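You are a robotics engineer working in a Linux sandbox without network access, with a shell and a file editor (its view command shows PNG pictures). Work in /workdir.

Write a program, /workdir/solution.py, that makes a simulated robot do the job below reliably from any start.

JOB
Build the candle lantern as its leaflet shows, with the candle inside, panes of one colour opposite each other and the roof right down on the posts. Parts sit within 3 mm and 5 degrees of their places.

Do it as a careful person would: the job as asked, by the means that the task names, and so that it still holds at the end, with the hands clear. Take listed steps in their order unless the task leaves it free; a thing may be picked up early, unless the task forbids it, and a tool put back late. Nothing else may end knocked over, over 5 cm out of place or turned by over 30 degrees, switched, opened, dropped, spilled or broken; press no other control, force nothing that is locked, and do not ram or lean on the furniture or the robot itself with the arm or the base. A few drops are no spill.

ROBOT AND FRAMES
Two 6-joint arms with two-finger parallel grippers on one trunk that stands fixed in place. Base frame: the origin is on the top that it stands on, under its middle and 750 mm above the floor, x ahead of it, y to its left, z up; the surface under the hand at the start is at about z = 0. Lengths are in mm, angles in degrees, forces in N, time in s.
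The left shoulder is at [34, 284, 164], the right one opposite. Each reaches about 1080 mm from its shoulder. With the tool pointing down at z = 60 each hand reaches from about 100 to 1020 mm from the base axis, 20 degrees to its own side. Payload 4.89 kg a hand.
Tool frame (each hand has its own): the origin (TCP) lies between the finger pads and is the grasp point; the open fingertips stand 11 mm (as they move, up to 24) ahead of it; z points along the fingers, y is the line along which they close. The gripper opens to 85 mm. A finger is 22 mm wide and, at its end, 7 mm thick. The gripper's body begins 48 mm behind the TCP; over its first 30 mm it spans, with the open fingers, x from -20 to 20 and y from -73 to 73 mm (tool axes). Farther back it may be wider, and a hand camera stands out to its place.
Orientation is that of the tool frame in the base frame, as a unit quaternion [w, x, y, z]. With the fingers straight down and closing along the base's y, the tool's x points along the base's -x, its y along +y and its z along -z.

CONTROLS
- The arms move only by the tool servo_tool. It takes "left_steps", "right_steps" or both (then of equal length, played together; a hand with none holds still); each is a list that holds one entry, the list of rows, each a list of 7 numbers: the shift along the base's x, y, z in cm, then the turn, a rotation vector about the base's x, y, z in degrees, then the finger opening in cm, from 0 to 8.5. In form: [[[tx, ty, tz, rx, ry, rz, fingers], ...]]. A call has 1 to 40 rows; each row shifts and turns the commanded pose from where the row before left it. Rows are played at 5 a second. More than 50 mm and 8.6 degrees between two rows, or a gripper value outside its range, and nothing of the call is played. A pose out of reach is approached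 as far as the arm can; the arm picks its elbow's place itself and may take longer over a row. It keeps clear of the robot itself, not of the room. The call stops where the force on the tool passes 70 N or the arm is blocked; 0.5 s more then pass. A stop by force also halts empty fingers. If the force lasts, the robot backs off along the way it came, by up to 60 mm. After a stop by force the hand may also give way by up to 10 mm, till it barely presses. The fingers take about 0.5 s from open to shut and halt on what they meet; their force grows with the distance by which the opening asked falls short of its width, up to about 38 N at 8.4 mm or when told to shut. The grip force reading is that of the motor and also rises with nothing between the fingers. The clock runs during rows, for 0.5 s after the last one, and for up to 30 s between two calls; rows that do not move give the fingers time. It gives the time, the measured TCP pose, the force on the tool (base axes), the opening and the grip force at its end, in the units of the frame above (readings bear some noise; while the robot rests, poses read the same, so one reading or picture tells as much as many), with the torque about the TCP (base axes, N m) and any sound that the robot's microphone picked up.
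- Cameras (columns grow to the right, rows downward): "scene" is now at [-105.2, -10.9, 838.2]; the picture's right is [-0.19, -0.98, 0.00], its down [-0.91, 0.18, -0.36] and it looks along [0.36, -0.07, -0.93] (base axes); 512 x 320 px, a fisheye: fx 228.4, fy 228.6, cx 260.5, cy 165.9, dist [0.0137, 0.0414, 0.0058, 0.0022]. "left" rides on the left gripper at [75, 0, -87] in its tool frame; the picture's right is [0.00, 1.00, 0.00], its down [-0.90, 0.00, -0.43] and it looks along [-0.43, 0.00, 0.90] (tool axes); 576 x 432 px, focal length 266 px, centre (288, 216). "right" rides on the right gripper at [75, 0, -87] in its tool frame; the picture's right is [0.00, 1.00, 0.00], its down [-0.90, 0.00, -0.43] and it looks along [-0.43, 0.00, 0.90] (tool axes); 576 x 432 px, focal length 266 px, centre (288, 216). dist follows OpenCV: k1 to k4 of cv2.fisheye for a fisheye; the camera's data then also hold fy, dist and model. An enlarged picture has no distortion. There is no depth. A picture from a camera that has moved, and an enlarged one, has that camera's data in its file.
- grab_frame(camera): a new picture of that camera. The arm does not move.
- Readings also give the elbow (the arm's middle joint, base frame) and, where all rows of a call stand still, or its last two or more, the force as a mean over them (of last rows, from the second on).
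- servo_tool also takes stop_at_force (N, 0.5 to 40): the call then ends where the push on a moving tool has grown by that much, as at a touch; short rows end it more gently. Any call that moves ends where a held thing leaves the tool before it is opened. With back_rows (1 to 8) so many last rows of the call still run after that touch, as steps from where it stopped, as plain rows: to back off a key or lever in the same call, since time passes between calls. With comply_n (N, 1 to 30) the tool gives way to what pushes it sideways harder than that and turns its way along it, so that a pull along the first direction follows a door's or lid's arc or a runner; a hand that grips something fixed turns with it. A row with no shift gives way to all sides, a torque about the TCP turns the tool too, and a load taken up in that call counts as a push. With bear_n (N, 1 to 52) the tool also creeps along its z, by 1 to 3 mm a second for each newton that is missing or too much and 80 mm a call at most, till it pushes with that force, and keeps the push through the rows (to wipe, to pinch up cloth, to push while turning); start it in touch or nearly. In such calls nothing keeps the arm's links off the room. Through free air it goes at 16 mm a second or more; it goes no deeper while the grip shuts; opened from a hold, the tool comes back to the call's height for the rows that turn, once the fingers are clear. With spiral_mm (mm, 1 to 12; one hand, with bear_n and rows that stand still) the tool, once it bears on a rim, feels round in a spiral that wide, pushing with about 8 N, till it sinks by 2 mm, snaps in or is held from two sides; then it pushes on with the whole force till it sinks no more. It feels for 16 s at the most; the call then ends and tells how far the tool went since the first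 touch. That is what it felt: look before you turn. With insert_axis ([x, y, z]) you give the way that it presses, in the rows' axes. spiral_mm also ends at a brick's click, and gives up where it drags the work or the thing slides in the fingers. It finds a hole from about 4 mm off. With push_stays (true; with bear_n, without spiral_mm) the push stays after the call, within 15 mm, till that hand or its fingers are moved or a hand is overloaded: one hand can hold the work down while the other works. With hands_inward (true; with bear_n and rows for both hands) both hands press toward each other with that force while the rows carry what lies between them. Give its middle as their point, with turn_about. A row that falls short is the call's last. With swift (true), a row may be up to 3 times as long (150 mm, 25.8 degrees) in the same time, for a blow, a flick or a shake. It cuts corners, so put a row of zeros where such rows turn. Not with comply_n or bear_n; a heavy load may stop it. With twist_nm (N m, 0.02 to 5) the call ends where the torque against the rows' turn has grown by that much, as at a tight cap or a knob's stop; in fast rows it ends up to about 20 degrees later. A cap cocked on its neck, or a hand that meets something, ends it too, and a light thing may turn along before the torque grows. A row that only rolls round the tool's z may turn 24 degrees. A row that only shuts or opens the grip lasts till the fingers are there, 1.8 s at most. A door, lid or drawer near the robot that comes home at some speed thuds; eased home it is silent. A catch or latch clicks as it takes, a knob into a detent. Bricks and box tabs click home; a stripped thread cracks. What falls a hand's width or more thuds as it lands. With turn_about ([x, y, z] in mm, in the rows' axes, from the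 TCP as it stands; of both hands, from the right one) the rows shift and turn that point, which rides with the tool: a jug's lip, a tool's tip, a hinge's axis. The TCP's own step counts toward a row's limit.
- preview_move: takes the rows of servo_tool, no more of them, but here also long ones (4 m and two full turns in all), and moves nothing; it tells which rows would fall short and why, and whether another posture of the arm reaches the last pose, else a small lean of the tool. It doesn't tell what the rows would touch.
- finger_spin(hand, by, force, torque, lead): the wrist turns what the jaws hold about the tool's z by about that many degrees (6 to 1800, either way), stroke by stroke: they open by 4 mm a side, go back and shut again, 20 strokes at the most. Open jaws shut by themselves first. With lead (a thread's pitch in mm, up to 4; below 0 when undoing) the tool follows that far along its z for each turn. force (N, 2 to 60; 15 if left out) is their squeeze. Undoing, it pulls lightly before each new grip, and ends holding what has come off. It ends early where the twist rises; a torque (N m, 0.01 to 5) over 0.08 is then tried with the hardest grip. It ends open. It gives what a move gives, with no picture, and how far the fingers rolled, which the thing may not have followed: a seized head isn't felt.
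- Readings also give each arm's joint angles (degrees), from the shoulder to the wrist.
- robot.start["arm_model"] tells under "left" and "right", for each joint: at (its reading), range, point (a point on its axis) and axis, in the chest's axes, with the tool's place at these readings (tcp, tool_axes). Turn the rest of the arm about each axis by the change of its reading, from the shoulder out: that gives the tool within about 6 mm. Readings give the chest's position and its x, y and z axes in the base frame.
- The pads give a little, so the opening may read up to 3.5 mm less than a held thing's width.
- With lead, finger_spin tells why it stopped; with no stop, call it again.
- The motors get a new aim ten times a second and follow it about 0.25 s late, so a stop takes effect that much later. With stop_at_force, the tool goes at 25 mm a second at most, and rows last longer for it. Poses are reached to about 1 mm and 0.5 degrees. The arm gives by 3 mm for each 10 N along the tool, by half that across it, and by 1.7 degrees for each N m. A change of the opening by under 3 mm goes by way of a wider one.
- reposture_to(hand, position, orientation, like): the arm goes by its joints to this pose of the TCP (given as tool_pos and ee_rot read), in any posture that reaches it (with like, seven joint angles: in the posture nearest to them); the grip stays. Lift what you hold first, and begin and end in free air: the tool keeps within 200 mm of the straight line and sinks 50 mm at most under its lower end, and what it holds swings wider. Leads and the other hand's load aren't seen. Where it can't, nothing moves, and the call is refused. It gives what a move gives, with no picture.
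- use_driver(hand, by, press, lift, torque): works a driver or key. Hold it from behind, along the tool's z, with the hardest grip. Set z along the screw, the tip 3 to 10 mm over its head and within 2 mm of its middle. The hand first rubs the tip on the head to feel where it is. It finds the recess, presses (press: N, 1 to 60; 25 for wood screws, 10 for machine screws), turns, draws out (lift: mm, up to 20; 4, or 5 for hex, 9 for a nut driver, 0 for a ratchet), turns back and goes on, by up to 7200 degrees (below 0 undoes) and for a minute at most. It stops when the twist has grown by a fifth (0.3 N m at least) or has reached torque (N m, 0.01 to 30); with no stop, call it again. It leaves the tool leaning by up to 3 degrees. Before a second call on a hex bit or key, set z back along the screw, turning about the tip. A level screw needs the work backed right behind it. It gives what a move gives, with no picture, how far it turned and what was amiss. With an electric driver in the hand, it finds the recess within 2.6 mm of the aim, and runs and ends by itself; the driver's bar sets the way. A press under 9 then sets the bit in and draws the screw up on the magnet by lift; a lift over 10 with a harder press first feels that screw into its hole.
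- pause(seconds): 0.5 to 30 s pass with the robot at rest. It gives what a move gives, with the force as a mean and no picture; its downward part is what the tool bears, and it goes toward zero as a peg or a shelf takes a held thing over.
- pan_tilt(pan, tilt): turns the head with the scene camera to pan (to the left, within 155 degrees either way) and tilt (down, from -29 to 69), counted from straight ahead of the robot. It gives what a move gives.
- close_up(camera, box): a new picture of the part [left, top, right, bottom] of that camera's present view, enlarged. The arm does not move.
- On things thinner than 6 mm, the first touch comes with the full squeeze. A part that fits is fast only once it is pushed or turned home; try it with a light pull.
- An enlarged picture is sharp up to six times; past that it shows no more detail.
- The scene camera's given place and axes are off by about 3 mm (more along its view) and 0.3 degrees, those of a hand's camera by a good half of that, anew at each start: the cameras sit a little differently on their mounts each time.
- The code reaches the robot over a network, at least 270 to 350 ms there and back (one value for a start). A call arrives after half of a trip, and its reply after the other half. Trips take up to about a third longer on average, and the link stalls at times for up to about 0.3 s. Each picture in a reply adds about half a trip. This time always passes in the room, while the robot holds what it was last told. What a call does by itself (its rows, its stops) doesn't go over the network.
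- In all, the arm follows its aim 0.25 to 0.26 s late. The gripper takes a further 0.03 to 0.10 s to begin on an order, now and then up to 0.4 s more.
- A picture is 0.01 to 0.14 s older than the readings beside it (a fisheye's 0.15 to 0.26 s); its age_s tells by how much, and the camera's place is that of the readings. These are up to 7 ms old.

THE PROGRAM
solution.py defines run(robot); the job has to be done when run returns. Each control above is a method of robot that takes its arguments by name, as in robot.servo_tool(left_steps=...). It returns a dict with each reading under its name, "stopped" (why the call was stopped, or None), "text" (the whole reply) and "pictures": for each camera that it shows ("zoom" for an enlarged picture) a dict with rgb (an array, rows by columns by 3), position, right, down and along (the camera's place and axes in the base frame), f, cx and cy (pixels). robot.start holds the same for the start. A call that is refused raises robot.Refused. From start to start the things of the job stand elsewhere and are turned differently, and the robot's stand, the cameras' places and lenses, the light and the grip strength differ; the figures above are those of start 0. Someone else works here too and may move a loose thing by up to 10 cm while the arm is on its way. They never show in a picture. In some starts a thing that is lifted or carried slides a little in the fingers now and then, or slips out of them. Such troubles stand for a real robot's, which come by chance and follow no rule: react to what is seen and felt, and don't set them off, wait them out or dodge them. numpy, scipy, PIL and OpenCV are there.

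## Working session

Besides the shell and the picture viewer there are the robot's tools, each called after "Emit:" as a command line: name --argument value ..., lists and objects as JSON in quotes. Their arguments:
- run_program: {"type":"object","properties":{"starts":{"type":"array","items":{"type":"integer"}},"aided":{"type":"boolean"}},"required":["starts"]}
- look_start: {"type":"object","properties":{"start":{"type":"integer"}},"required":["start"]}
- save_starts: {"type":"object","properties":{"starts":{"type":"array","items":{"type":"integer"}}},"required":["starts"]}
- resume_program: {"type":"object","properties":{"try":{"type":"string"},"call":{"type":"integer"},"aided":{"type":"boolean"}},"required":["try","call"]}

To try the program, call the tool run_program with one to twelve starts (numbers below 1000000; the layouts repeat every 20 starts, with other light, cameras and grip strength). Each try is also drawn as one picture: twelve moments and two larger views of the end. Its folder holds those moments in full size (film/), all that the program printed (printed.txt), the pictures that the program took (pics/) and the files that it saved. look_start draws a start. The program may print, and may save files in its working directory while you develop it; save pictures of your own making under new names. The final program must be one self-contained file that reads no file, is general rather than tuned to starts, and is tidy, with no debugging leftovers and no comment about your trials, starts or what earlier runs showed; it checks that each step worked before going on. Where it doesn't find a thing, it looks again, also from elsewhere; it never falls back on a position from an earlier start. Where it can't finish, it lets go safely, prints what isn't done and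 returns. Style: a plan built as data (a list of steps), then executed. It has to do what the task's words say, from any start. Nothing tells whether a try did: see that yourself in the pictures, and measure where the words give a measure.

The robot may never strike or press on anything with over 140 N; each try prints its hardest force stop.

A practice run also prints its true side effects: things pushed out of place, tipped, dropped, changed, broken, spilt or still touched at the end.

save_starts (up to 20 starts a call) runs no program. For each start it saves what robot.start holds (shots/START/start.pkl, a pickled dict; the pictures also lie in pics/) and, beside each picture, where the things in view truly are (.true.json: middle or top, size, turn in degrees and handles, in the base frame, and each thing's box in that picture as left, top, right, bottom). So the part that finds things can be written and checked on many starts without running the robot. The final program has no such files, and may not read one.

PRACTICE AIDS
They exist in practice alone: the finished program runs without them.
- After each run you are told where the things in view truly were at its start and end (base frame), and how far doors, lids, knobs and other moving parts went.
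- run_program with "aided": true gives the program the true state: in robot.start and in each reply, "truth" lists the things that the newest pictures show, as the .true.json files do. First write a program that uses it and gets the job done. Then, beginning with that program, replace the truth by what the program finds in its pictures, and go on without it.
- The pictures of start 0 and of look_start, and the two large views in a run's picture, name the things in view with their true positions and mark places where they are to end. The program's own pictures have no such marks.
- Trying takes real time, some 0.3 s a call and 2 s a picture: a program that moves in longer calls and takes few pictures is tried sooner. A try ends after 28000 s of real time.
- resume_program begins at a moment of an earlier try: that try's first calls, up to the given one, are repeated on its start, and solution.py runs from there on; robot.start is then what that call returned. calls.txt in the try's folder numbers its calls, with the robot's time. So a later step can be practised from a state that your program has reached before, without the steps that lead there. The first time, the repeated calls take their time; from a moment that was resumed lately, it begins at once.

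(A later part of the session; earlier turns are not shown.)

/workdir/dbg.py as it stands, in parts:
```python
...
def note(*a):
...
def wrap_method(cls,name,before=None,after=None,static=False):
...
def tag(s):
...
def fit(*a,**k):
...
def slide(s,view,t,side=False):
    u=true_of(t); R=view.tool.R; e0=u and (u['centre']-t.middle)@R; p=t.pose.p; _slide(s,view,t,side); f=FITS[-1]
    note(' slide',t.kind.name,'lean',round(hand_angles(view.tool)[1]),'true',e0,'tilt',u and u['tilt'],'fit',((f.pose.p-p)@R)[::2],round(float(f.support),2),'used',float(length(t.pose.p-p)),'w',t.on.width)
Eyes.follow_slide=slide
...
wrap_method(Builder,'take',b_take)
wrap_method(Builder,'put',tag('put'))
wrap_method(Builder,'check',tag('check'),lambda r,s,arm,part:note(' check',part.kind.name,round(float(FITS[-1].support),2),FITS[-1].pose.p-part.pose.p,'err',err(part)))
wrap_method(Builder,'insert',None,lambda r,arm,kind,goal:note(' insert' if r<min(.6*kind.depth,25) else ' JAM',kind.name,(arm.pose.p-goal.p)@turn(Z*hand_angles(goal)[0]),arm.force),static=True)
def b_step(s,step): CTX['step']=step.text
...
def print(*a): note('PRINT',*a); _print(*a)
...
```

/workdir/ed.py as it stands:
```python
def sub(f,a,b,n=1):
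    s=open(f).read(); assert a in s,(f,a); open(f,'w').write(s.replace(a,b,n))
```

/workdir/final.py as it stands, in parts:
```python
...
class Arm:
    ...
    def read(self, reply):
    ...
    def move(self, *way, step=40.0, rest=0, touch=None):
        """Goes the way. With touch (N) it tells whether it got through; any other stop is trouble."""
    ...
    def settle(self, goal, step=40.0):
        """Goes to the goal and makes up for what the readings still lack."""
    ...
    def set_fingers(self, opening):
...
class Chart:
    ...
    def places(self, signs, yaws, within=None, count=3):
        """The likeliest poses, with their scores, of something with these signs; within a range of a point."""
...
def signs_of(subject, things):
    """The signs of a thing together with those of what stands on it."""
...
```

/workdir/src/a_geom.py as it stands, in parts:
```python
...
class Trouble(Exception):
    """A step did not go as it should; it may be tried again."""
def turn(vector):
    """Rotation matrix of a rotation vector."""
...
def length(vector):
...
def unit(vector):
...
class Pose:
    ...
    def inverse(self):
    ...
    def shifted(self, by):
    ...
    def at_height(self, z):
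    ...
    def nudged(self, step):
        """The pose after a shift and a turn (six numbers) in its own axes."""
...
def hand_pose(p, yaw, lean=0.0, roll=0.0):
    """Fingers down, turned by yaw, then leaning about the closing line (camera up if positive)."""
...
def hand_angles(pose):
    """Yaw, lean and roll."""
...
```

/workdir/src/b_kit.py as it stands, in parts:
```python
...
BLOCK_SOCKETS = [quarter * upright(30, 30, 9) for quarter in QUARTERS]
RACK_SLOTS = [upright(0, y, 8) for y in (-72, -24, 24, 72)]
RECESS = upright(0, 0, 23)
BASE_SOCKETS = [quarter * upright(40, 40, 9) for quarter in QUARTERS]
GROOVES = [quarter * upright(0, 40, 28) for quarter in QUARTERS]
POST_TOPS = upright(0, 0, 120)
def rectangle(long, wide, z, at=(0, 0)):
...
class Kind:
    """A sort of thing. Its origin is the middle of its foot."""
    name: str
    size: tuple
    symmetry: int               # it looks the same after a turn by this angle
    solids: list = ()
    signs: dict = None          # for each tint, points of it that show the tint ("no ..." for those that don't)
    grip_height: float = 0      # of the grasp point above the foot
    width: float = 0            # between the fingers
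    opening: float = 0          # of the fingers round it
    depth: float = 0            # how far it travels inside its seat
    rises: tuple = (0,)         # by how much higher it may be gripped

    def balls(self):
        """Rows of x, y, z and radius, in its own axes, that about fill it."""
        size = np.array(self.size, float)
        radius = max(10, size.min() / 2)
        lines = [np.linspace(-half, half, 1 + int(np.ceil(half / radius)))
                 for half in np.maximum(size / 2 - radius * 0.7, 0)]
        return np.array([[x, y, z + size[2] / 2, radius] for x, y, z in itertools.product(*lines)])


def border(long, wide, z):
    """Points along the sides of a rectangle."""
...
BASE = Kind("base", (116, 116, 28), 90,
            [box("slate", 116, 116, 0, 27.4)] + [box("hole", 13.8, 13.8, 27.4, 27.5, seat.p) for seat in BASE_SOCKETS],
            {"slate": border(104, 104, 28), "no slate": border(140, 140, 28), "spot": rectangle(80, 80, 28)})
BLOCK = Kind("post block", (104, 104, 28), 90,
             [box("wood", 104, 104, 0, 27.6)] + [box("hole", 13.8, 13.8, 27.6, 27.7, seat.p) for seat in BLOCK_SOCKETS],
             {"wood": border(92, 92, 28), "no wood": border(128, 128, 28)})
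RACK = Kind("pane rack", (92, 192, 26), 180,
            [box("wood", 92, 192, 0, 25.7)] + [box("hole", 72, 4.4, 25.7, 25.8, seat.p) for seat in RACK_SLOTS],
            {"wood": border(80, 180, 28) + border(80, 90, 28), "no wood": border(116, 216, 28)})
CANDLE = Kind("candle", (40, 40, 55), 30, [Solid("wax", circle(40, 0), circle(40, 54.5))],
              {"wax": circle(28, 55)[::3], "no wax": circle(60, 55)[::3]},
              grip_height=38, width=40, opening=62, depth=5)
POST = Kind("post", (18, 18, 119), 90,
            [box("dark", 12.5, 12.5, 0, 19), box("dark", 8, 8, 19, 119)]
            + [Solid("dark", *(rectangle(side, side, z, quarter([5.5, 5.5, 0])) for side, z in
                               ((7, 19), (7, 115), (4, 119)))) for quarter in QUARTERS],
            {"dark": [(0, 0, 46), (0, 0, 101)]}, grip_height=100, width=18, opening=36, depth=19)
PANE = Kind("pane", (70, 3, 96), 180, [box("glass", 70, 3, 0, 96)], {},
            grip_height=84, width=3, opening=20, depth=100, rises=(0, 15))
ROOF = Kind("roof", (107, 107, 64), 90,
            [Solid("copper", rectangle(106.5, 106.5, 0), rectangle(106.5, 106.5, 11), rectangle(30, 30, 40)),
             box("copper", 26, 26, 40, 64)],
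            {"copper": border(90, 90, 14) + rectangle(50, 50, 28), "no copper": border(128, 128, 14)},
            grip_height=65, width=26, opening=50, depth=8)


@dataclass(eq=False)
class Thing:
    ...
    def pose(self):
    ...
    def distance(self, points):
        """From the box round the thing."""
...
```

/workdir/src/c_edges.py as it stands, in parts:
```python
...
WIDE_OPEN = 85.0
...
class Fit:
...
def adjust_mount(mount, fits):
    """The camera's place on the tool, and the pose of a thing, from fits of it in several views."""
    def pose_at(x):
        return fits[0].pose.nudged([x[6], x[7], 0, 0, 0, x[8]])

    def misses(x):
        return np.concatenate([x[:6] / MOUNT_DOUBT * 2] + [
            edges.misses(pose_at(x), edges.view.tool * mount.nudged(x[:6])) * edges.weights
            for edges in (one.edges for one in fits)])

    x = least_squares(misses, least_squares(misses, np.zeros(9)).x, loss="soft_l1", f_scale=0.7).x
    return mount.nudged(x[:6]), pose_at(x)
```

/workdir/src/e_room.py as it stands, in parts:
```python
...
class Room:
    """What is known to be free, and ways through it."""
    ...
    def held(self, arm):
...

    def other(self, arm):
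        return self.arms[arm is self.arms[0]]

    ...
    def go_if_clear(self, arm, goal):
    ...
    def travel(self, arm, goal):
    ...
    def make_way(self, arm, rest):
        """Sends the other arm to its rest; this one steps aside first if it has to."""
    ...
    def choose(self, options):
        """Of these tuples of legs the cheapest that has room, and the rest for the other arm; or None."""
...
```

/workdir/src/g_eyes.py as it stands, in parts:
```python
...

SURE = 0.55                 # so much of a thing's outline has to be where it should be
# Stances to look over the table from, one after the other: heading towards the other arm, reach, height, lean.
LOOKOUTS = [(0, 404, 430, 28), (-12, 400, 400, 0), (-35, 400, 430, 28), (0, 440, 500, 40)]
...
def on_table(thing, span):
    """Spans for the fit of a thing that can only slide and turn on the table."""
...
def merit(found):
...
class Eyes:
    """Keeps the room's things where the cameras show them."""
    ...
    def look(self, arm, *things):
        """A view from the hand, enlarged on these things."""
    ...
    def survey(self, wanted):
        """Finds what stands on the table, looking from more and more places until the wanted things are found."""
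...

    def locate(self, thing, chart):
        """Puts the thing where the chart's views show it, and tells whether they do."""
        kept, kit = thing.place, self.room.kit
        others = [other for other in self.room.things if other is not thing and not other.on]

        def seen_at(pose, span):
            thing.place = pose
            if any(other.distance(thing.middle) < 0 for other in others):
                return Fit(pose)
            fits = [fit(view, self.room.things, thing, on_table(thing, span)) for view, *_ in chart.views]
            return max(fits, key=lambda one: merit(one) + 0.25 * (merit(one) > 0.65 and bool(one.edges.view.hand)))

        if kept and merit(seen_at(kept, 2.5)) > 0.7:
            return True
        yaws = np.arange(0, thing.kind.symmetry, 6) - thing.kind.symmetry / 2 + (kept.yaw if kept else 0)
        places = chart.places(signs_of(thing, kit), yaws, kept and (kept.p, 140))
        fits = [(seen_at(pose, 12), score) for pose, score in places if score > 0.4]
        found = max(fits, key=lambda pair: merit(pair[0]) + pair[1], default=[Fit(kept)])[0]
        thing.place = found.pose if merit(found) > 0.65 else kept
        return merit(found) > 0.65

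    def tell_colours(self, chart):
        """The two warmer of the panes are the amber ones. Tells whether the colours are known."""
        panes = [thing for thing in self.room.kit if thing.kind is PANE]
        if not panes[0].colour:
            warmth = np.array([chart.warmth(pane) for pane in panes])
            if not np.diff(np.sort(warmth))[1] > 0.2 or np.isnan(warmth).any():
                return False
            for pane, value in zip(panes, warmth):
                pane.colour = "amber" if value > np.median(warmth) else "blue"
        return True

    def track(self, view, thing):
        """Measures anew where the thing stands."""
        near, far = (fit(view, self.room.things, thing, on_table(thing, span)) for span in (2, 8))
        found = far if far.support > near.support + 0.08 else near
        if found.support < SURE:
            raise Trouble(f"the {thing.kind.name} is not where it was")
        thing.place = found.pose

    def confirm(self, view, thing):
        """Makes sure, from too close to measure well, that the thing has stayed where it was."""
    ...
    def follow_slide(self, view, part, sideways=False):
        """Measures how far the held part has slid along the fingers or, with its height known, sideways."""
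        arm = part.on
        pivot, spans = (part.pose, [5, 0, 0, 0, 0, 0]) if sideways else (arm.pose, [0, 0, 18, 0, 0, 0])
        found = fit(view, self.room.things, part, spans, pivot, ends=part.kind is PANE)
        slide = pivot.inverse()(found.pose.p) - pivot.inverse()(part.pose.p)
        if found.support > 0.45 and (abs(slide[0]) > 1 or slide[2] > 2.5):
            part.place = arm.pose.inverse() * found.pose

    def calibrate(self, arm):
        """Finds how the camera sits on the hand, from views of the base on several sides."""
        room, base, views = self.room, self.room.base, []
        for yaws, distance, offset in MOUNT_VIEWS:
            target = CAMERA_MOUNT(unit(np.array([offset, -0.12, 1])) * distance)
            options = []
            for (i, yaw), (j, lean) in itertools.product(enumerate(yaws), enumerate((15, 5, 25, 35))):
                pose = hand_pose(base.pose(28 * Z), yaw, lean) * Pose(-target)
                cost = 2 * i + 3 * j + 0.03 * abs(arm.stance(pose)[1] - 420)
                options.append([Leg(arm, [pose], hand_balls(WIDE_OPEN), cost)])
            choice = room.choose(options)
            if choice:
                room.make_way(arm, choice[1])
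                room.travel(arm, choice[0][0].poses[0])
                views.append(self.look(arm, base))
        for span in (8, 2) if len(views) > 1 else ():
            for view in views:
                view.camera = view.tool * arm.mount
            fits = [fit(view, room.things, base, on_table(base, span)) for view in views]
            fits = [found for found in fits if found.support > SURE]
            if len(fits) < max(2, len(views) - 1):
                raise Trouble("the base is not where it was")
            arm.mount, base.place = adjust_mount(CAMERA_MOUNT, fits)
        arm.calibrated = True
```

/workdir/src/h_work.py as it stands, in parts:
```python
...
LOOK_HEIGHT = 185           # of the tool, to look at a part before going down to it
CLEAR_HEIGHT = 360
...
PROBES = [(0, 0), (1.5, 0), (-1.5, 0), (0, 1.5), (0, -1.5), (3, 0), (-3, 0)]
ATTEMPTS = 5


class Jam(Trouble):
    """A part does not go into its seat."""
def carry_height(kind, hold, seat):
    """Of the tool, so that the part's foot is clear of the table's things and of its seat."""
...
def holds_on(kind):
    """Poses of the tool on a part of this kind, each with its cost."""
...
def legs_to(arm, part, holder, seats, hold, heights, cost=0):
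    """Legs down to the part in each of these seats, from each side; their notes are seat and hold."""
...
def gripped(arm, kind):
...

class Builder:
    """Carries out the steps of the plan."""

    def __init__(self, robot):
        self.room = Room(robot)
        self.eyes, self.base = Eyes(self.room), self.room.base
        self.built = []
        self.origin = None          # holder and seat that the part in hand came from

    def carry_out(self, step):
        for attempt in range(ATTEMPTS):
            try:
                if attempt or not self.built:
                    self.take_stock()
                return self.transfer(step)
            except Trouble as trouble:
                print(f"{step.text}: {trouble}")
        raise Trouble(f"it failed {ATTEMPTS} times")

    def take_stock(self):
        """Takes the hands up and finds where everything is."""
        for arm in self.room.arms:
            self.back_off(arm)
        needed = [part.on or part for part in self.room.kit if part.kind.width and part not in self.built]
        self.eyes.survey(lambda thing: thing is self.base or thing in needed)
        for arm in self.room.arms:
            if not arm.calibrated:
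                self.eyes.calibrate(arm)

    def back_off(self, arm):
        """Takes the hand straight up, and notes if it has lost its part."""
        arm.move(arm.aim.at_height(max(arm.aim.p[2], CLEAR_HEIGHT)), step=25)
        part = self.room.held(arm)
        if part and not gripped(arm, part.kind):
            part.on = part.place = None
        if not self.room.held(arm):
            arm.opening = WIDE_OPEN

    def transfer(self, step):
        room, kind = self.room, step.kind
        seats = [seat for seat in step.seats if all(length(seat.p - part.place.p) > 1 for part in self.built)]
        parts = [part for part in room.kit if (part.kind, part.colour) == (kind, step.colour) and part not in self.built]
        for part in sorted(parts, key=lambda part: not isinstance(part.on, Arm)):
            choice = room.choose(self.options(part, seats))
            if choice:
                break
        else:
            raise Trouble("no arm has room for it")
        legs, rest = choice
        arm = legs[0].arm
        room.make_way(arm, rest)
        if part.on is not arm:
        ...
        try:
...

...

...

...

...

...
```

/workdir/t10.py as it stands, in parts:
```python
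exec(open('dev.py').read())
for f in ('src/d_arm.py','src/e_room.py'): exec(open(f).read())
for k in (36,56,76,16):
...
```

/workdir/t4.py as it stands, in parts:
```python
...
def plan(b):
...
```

View /workdir/pics/a.png

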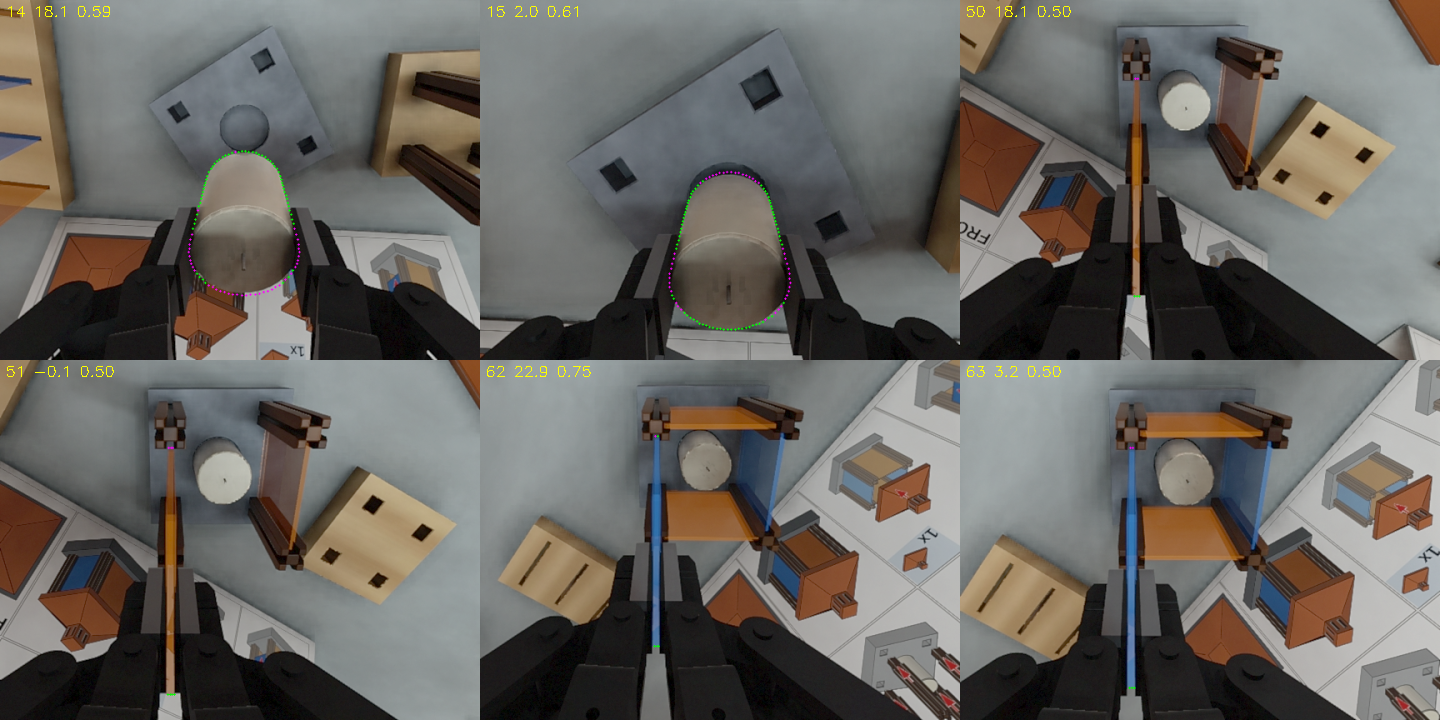

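```bash
cd /workdir; python3 - <<'EOF'
exec(open('ed.py').read())
# kit
sub('src/b_kit.py','    depth: float = 0            # how far it travels inside its seat\n','    depth: float = 0            # how far a part travels inside its seat in the lantern, or in this holder\n')
sub('src/b_kit.py','''{"wood": border(92, 92, 28), "no wood": border(128, 128, 28)})''','''{"wood": border(92, 92, 28), "no wood": border(128, 128, 28)}, depth=19)''')
sub('src/b_kit.py','''"no wood": border(116, 216, 28)})''','''"no wood": border(116, 216, 28)}, depth=18)''')
sub('src/b_kit.py','''            grip_height=65, width=26, opening=50, depth=8)
''','''            grip_height=65, width=26, opening=50, depth=8)
SEATS = {(BLOCK, POST): BLOCK_SOCKETS, (RACK, PANE): RACK_SLOTS, (BASE, CANDLE): [RECESS], (BASE, POST): BASE_SOCKETS,
         (BASE, PANE): GROOVES, (BASE, ROOF): [POST_TOPS]}
''')
# room
sub('src/e_room.py','''    def other(self, arm):''','''    def free_seats(self, kind):
        """Pairs of a holder and an empty seat in it for this kind of part."""
        return [(holder, seat) for holder in self.things for seat in SEATS.get((holder.kind, kind), [])
                if all(length(thing.pose.p - holder.pose(seat.p)) > 1 for thing in self.things)]

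    def nearest_foot(self, thing):
        """The level vector to the thing from the nearer of the arms' feet."""
        return min(((thing.pose.p - arm.foot) * [1, 1, 0] for arm in self.arms), key=length)

    def other(self, arm):''')
# eyes
s=open('src/g_eyes.py').read()
a=s.index('    def locate(self'); b=s.index('    def tell_colours')
s=s[:a]+'''    def locate(self, thing, chart):
        """Puts the thing where the chart's views show it, and tells whether they do."""
        kept, room = thing.place, self.room
        others = [other for other in room.things if other is not thing and not other.on]

        def seen_at(holder, place, span):
            thing.on, thing.place = holder, place
            if not holder and any(other.distance(thing.middle) < 0 for other in others):
                return Fit(place)
            fits = [fit(view, room.things, thing, on_table(thing, span)) for view, *_ in chart.views]
            return max(fits, key=lambda one: merit(one) + 0.25 * (merit(one) > SEEN and bool(one.edges.view.hand)))

        guesses = [] if kept else [(holder, seat, 3, 1) for holder, seat in room.free_seats(thing.kind)]
        if thing.kind not in (POST, PANE):
            signs, yaws = signs_of(thing, room.kit), np.arange(0, thing.kind.symmetry, 6) + (kept.yaw if kept else 0)
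            guesses += [(None, pose, 12, score) for pose, score in chart.places(signs, yaws, kept and (kept.p, 140))]
            if kept:
                guesses += [(None, kept, 4, score + 0.05) for _, score in chart.places(signs, yaws[:1], (kept.p, 8), 1)]
        sights = [(seen_at(holder, place, span), score, holder, place) for holder, place, span, score in guesses]
        sights = [(merit(found) + score, holder, place if holder else found.pose)
                  for found, score, holder, place in sights if merit(found) > SEEN and score > 0.4]
        _, thing.on, thing.place = max(sights, key=lambda sight: sight[0], default=(0, None, kept))
        return bool(sights)

'''+s[b:]
open('src/g_eyes.py','w').write(s)
sub('src/g_eyes.py','SURE = 0.55                 # so much of a thing\'s outline has to be where it should be\n','''SEEN, SURE = 0.65, 0.55     # so much of a thing's outline has to be where it should be, to find it and to follow it
''')
sub('src/g_eyes.py','for span in (2, 8))','for span in (2, 11))')
sub('src/g_eyes.py','[0, 0, 18, 0, 0, 0]','[0, 0, 28, 0, 0, 0]')
sub('src/g_eyes.py','slide[2] > 2.5','slide[2] > 1.5')
sub('src/g_eyes.py','''        for span in (8, 2) if len(views) > 1 else ():''','''        for spans in ([10, 10, 5, 0, 0, 6], on_table(base, 2)) if len(views) > 1 else ():''')
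sub('src/g_eyes.py','fit(view, room.things, base, on_table(base, span)) for view in views','fit(view, room.things, base, spans) for view in views')
sub('src/c_edges.py','return fits[0].pose.nudged(','return fits[0].pose.at_height(0).nudged(')
sub('src/c_edges.py','and the pose of a thing, from','and the pose of a thing on the table, from')
EOF
python3 - <<'EOF'
s=open('/workdir/src/h_work.py').read()
a=s.index('class Builder:')
head=s[:a].replace('ATTEMPTS = 5\n','''LONG_SLIDE = 10             # a part that has slid so far in the fingers is taken anew
DRAW = 38                   # by so much a holder may be drawn away from an arm's foot
ATTEMPTS = 6
''')
body='''class Builder:
    """Carries out the steps of the plan."""

    def __init__(self, robot):
        self.robot, self.room = robot, Room(robot)
        self.eyes, self.base = Eyes(self.room), self.room.base
        self.built, self.drawn = [], []
        self.origin = None          # holder and seat that the part in hand came from

    def carry_out(self, step):
        for attempt in range(ATTEMPTS):
            try:
                if attempt or not self.built:
                    self.take_stock()
                return self.transfer(step)
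            except (Trouble, self.robot.Refused) as trouble:
                print(f"{step.text}: {trouble}")
        raise Trouble(f"it failed {ATTEMPTS} times")

    def take_stock(self):
        """Takes the hands up and finds where everything is."""
        for arm in self.room.arms:
            self.back_off(arm)
        needed = [part.on or part for part in self.room.kit if part.kind.width and part not in self.built]
        self.eyes.survey(lambda thing: thing is self.base or thing in needed)
        for arm in self.room.arms:
            if not arm.calibrated:
                self.eyes.calibrate(arm)

    def back_off(self, arm):
        """Takes the hand straight up, and notes if it has lost its part."""
        arm.move(arm.aim.at_height(max(arm.aim.p[2], CLEAR_HEIGHT)), step=25)
        part = self.room.held(arm)
        if part and not gripped(arm, part.kind):
            part.on = part.place = None
        if not self.room.held(arm):
            arm.opening = WIDE_OPEN

    def transfer(self, step):
        """Brings a part into its seat: the one in hand, else the one that is hardest to reach."""
        room = self.room
        seats = [seat for seat in step.seats if all(length(seat.p - part.place.p) > 1 for part in self.built)]
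        parts = [part for part in room.kit if (part.kind, part.colour) == (step.kind, step.colour)
                 and part not in self.built]
        part = min(parts, key=lambda one: 0 if one.on in (self.base, *room.arms) else length(room.nearest_foot(one)))
        choice = room.choose(self.options(part, seats))
        if not choice:
            self.draw_out(part)
            raise Trouble("no arm had room for it")
        legs, rest = choice
        arm = legs[0].arm
        room.make_way(arm, rest)
        if part.on is not arm:
            self.take(arm, part, *legs[0].note)
            self.lift(arm, part)
        try:
            self.put(arm, part, self.base, legs[-1].note[0])
        except Jam:
            self.put(arm, part, *self.origin)
            raise
        self.check(arm, part)
        self.built.append(part)

    def options(self, part, seats):
        """Legs to take the part, unless it is in hand, and to put it into one of the seats."""
        def puts(arm, hold):
            return legs_to(arm, part, self.base, seats, hold, [carry_height(part.kind, hold, seats[0])] * 2)

        if isinstance(part.on, Arm):
            return [[leg] for leg in puts(part.on, part.place.inverse())]
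        options = []
        for arm, (hold, cost) in itertools.product(self.room.arms, holds_on(part.kind)):
            heights = [LOOK_HEIGHT, carry_height(part.kind, hold, seats[0])]
            takes = legs_to(arm, part, part.on, [part.place], hold, heights, cost)
            options += itertools.product(takes, puts(arm, hold))
        return options

    def draw_out(self, part):
        """Slides the part's block or rack a little away from the arm's foot, with another part as a handle."""
        room, holder = self.room, part.on
        if holder in (None, self.base, *room.arms, *self.drawn):
            return
        outline = holder.pose(border(*holder.kind.size[:2], 10) + rectangle(*holder.kind.size[:2], 10))
        shifts = [turn(Z * angle) @ unit(room.nearest_foot(part)) * DRAW for angle in (0, 25, -25, 50, -50)]
        shifts = [shift for shift in shifts if all(thing.distance(outline + shift).min() > 4 for thing in room.things
                                                   if holder not in (thing, thing.on))]
        handles = [thing for thing in room.things if thing.on is holder and thing is not part]
        choice = shifts and room.choose([
            [leg] for handle, arm, (hold, cost) in itertools.product(handles, room.arms, holds_on(part.kind))
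            for leg in legs_to(arm, handle, holder, [handle.place], hold, [LOOK_HEIGHT] * 2, cost)])
        if choice:
            (leg,), rest = choice
            room.make_way(leg.arm, rest)
            self.take(leg.arm, leg.ignore, *leg.note)
            self.drawn.append(holder)
            start = leg.arm.pose.p
            try:
                leg.arm.move(leg.arm.aim.shifted(shifts[0]), step=3, touch=12)
            finally:
                holder.place = holder.place.shifted((leg.arm.pose.p - start) * [1, 1, 0])
                self.release(leg.arm, leg.ignore, *self.origin)

    @staticmethod
    def lower(arm, goal):
        """Goes down through what should be free air, feeling for anything in the way."""
        if not arm.move(goal, step=5, touch=8):
            raise Trouble(f"the {arm.name} hand met something on its way down")
        arm.settle(goal)

    def take(self, arm, part, place, hold):
        kind, holder = part.kind, part.on or part
        part.place, arm.opening = place, WIDE_OPEN
        self.room.travel(arm, (part.pose * hold).at_height(LOOK_HEIGHT))
        self.eyes.track(self.eyes.look(arm, holder), holder)
        arm.opening = kind.opening
        for rise in (45, 0):
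            self.lower(arm, (part.pose * hold).shifted(rise * Z))
            self.eyes.confirm(self.eyes.look(arm, holder), holder)
        arm.set_fingers(0)
        if not gripped(arm, kind):
            arm.set_fingers(kind.opening)
            part.on = part.place = None
            raise Trouble(f"the fingers missed the {kind.name}")
        grip = part.pose.inverse() * arm.pose       # the fingers centre the part and square it up
        self.origin = part.on, part.place
        part.on, part.place = arm, hand_pose(grip.p * [1, 0, 1], 0, hand_angles(grip)[1]).inverse()

    def lift(self, arm, part):
        """Eases the part off its seat and makes sure that it has come along."""
        taken = part.place
        arm.move(arm.aim.shifted(25 * Z), step=10, rest=2)
        self.inspect(arm, part)
        if length(part.place.p - taken.p) > LONG_SLIDE:
            self.set_down(arm, part, *self.origin)
            raise Trouble(f"the {part.kind.name} slid in the fingers")

    def inspect(self, arm, part, *in_sight, sideways=False):
        """Measures where the held part is in the fingers, and where the things in sight are."""
        if not gripped(arm, part.kind):
            raise Trouble(f"the {part.kind.name} has left the fingers")
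        view = self.eyes.look(arm, part, *in_sight)
        self.eyes.follow_slide(view, part, sideways)
        for thing in in_sight:
            self.eyes.track(view, thing)

    def put(self, arm, part, holder, seat):
        kind = part.kind
        depth = holder and holder.kind.depth or kind.depth
        in_sight = [holder] if holder and kind is not ROOF else []

        def goal():
            return Thing(kind, seat, holder).pose * part.place.inverse()

        height = carry_height(kind, part.place.inverse(), seat)
        arm.move(arm.aim.at_height(max(height, arm.aim.p[2])), step=30)
        self.room.travel(arm, goal().at_height(height))
        self.inspect(arm, part, *in_sight)
        for probe in PROBES:
            self.lower(arm, goal().shifted((depth + 15) * Z))
            self.inspect(arm, part, *in_sight, sideways=any(probe))
            short = self.insert(arm, kind, goal().shifted(turn(Z * hand_angles(goal())[0]) @ [*probe, 0]), depth)
            if short < min(0.6 * depth, 25):
                return self.release(arm, part, holder, seat)
            if depth + 1 < short < depth + 10:      # it bears on the seat's rim, so it has slid
                part.place = part.place.shifted((short - depth) * Z)
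            arm.move(arm.aim.shifted(12 * Z), step=6)
        raise Jam(f"the {kind.name} does not go into its seat")

    @staticmethod
    def insert(arm, kind, goal, depth):
        """Lowers the held part until it bears, and tells how far short of the goal that is."""
        if arm.move(goal.shifted((depth + 4) * Z), step=2, touch=6):
            arm.settle(arm.aim)
            stages = [(depth - 7, 1.5, 8 if kind is PANE else 14), (5, 5, 12), (-10, 1.5, 10)]
            if all(arm.move(goal.shifted(rise * Z), step=step, touch=force)
                   for rise, step, force in stages if rise < arm.aim.p[2] - goal.p[2]):
                raise Trouble(f"the {kind.name} found nothing to bear on")
        return arm.pose.p[2] - goal.p[2]

    def set_down(self, arm, part, holder=None, seat=None):
        """Lowers the part straight down until it bears, and lets go."""
        arm.move(arm.aim.shifted(-(part.pose.p[2] + 4) * Z), step=2.5, touch=6)
        self.release(arm, part, holder, seat)

    @staticmethod
    def release(arm, part, holder, seat):
        arm.set_fingers(part.kind.opening)
        part.on, part.place = holder, seat
        arm.move(arm.aim.shifted(50 * Z), step=15)
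        arm.opening = WIDE_OPEN
        arm.move(arm.aim.at_height(max(LOOK_HEIGHT + 15, arm.aim.p[2] + 25)), rest=3)

    def check(self, arm, part):
        """Looks from above the lantern whether the part sits in its place."""
        self.room.go_if_clear(arm, arm.aim.shifted((self.base.pose.p - part.pose.p) * [1, 1, 0]))
        view = self.eyes.look(arm, self.base)
        if part.kind is not ROOF:
            self.eyes.track(view, self.base)
        found = fit(view, self.room.things, part, [2, 2, 8, 0, 0, 0])
        if found.support < 0.45:
            raise Trouble(f"the {part.kind.name} is not seen in its place")
        if found.pose.p[2] - part.pose.p[2] > max(4, part.kind.depth / 3):
            raise Trouble(f"the {part.kind.name} is not right down")

    def withdraw(self):
        """Puts back what is still in hand, or else sets it down, and takes the hands clear."""
        def put_back(arm, part):
            self.put(arm, part, *self.origin)

        for arm, way in itertools.product(self.room.arms, (put_back, self.set_down)):
            try:
                self.back_off(arm)
                if self.room.held(arm):
                    way(arm, self.room.held(arm))
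                    self.back_off(arm)
            except (Trouble, self.robot.Refused) as trouble:
                print(f"Clearing the {arm.name} hand: {trouble}")
'''
open('/workdir/src/h_work.py','w').write(head+body)
EOF
python3 - <<'EOF'
exec(open('/workdir/ed.py').read())
sub('dbg.py',"lambda r,arm,kind,goal:note(' insert' if r<min(.6*kind.depth,25)","lambda r,arm,kind,goal,depth:note(' insert' if r<min(.6*depth,25)")
sub('dbg.py',"wrap_method(Builder,'put',tag('put'))","wrap_method(Builder,'put',tag('put'))\nwrap_method(Builder,'lift',tag('lift'))")
sub('dbg.py',"note(' slide',t.kind.name,","note(' slide'+'L'*(CTX['tag']=='lift'),t.kind.name,")
EOF
./mk.sh; (OMP_NUM_THREADS=1 python3 t25.py 0 > /tmp/a0 2>&1 &  OMP_NUM_THREADS=1 python3 t25.py 1 > /tmp/a1 2>&1; wait); cat /tmp/a0 /tmp/a1 | sed -E 's/ s0[.0-9]* f[.0-9,]*//g'
```

```text
 1287  7755 64292 final.py
t20 base  3/ 0|lock  2/ 0|rack  3/-0|ndle  3/ 0|roof  4/-1
t23 base  1/-0|lock  4/-0|rack  4/ 0|ndle  3/-0|roof  3/-0
t25 base  3/-0|lock  2/ 0|rack  2/ 0|ndle  7/ 0|roof  3/-1
t27 base  5/ 0|lock  6/-0|rack  2/-0|ndle  1/-0|roof  2/-0
t29 base  8/-0|lock  4/-1|rack  7/-1|ndle  7/-0|roof  3/ 0
t31 base  2/-0|lock  1/ 0|rack  1/ 0|ndle  2/ 0|roof  2/-0
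t32 base  4/ 0|lock  3/ 1|rack  9/ 0|ndle  7/ 0|roof  2/-1
t34 base  2/-0|lock  7/-1|rack  4/-0|ndle  6/ 0|roof  2/ 1
t37 base  4/ 0|lock  5/-1|rack  3/ 0|ndle  3/ 0|roof  4/-0
t39 base  2/ 0|lock  4/ 0|rack  2/-0|ndle  2/-0|roof  3/-0
102 base  3/-0|lock 134/-1|rack  2/ 1|ndle  2/-0|roof  3/ 0
107 base  2/ 0|lock 140/ 0|rack  2/-0|ndle  2/-0|roof  1/-0
104 base  2/-0|lock 180/ 0|rack  6/-0|ndle  2/ 0|roof  1/-0
106 base  2/ 0|lock 166/ 0|rack  3/-0|ndle  2/-0|roof  4/-0
109 base  7/ 0|lock 193/-0|rack  8/-1|ndle  6/-0|roof  3/ 1
111 base  9/-0|lock  4/-1|rack 12/ 1|ndle  3/ 0|roof  5/-0
116 base  1/ 0|lock 151/ 0|rack  1/-0|ndle  2/ 0|roof  2/ 0
118 base  2/-0|lock  3/-1|rack  4/ 0|ndle  3/ 0|roof  0/ 0
t22 base  4/-0|lock  3/-0|rack  1/ 0|ndle  1/-0|roof  2/-0
t24 base  2/-0|lock  2/ 0|rack  3/-0|ndle  0/-0|roof  1/-0
t26 base  0/ 0|lock  2/ 0|rack  7/-0|ndle  2/-0|roof  3/ 0
t28 base  3/ 0|lock  3/ 0|rack  5/-0|ndle  2/ 0|roof  3/-0
t30 base  4/ 0|lock  3/ 1|rack  6/ 0|ndle  5/-0|roof  4/ 0
t41 base  3/-0|lock  3/-0|rack  3/-0|ndle  4/ 0|roof  1/-0
t33 base  1/-1|lock  3/-0|rack  2/-1|ndle  3/-0|roof  0/ 0
t35 base  4/-0|lock  3/-0|rack  7/ 0|ndle  6/ 0|roof  4/ 0
t38 base  2/-0|lock  4/-1|rack  4/ 0|ndle  3/-0|roof  1/ 0
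100 base  1/ 0|lock 119/ 0|rack  3/-0|ndle  1/ 0|roof  2/ 0
103 base  4/-0|lock 195/-0|rack  5/ 0|ndle  5/ 0|roof  2/-1
101 base  3/ 0|lock 243/ 0|rack  6/-0|ndle  5/ 0|roof  2/-0
105 base  3/-0|lock 194/ 0|rack  4/ 0|ndle  4/ 0|roof  2/ 1
108 base  2/ 0|lock 199/ 1|rack  2/ 0|ndle  1/ 0|roof  3/-0
110 base  3/-0|lock 142/ 1|rack  4/ 0|ndle  2/ 0|roof  4/ 0
113 base  3/-1|lock 190/-0|rack  1/-0|ndle  2/-0|roof  4/ 1
117 base  3/ 0|lock 161/-1|rack  4/ 0|ndle  4/-0|roof  5/ 0
```

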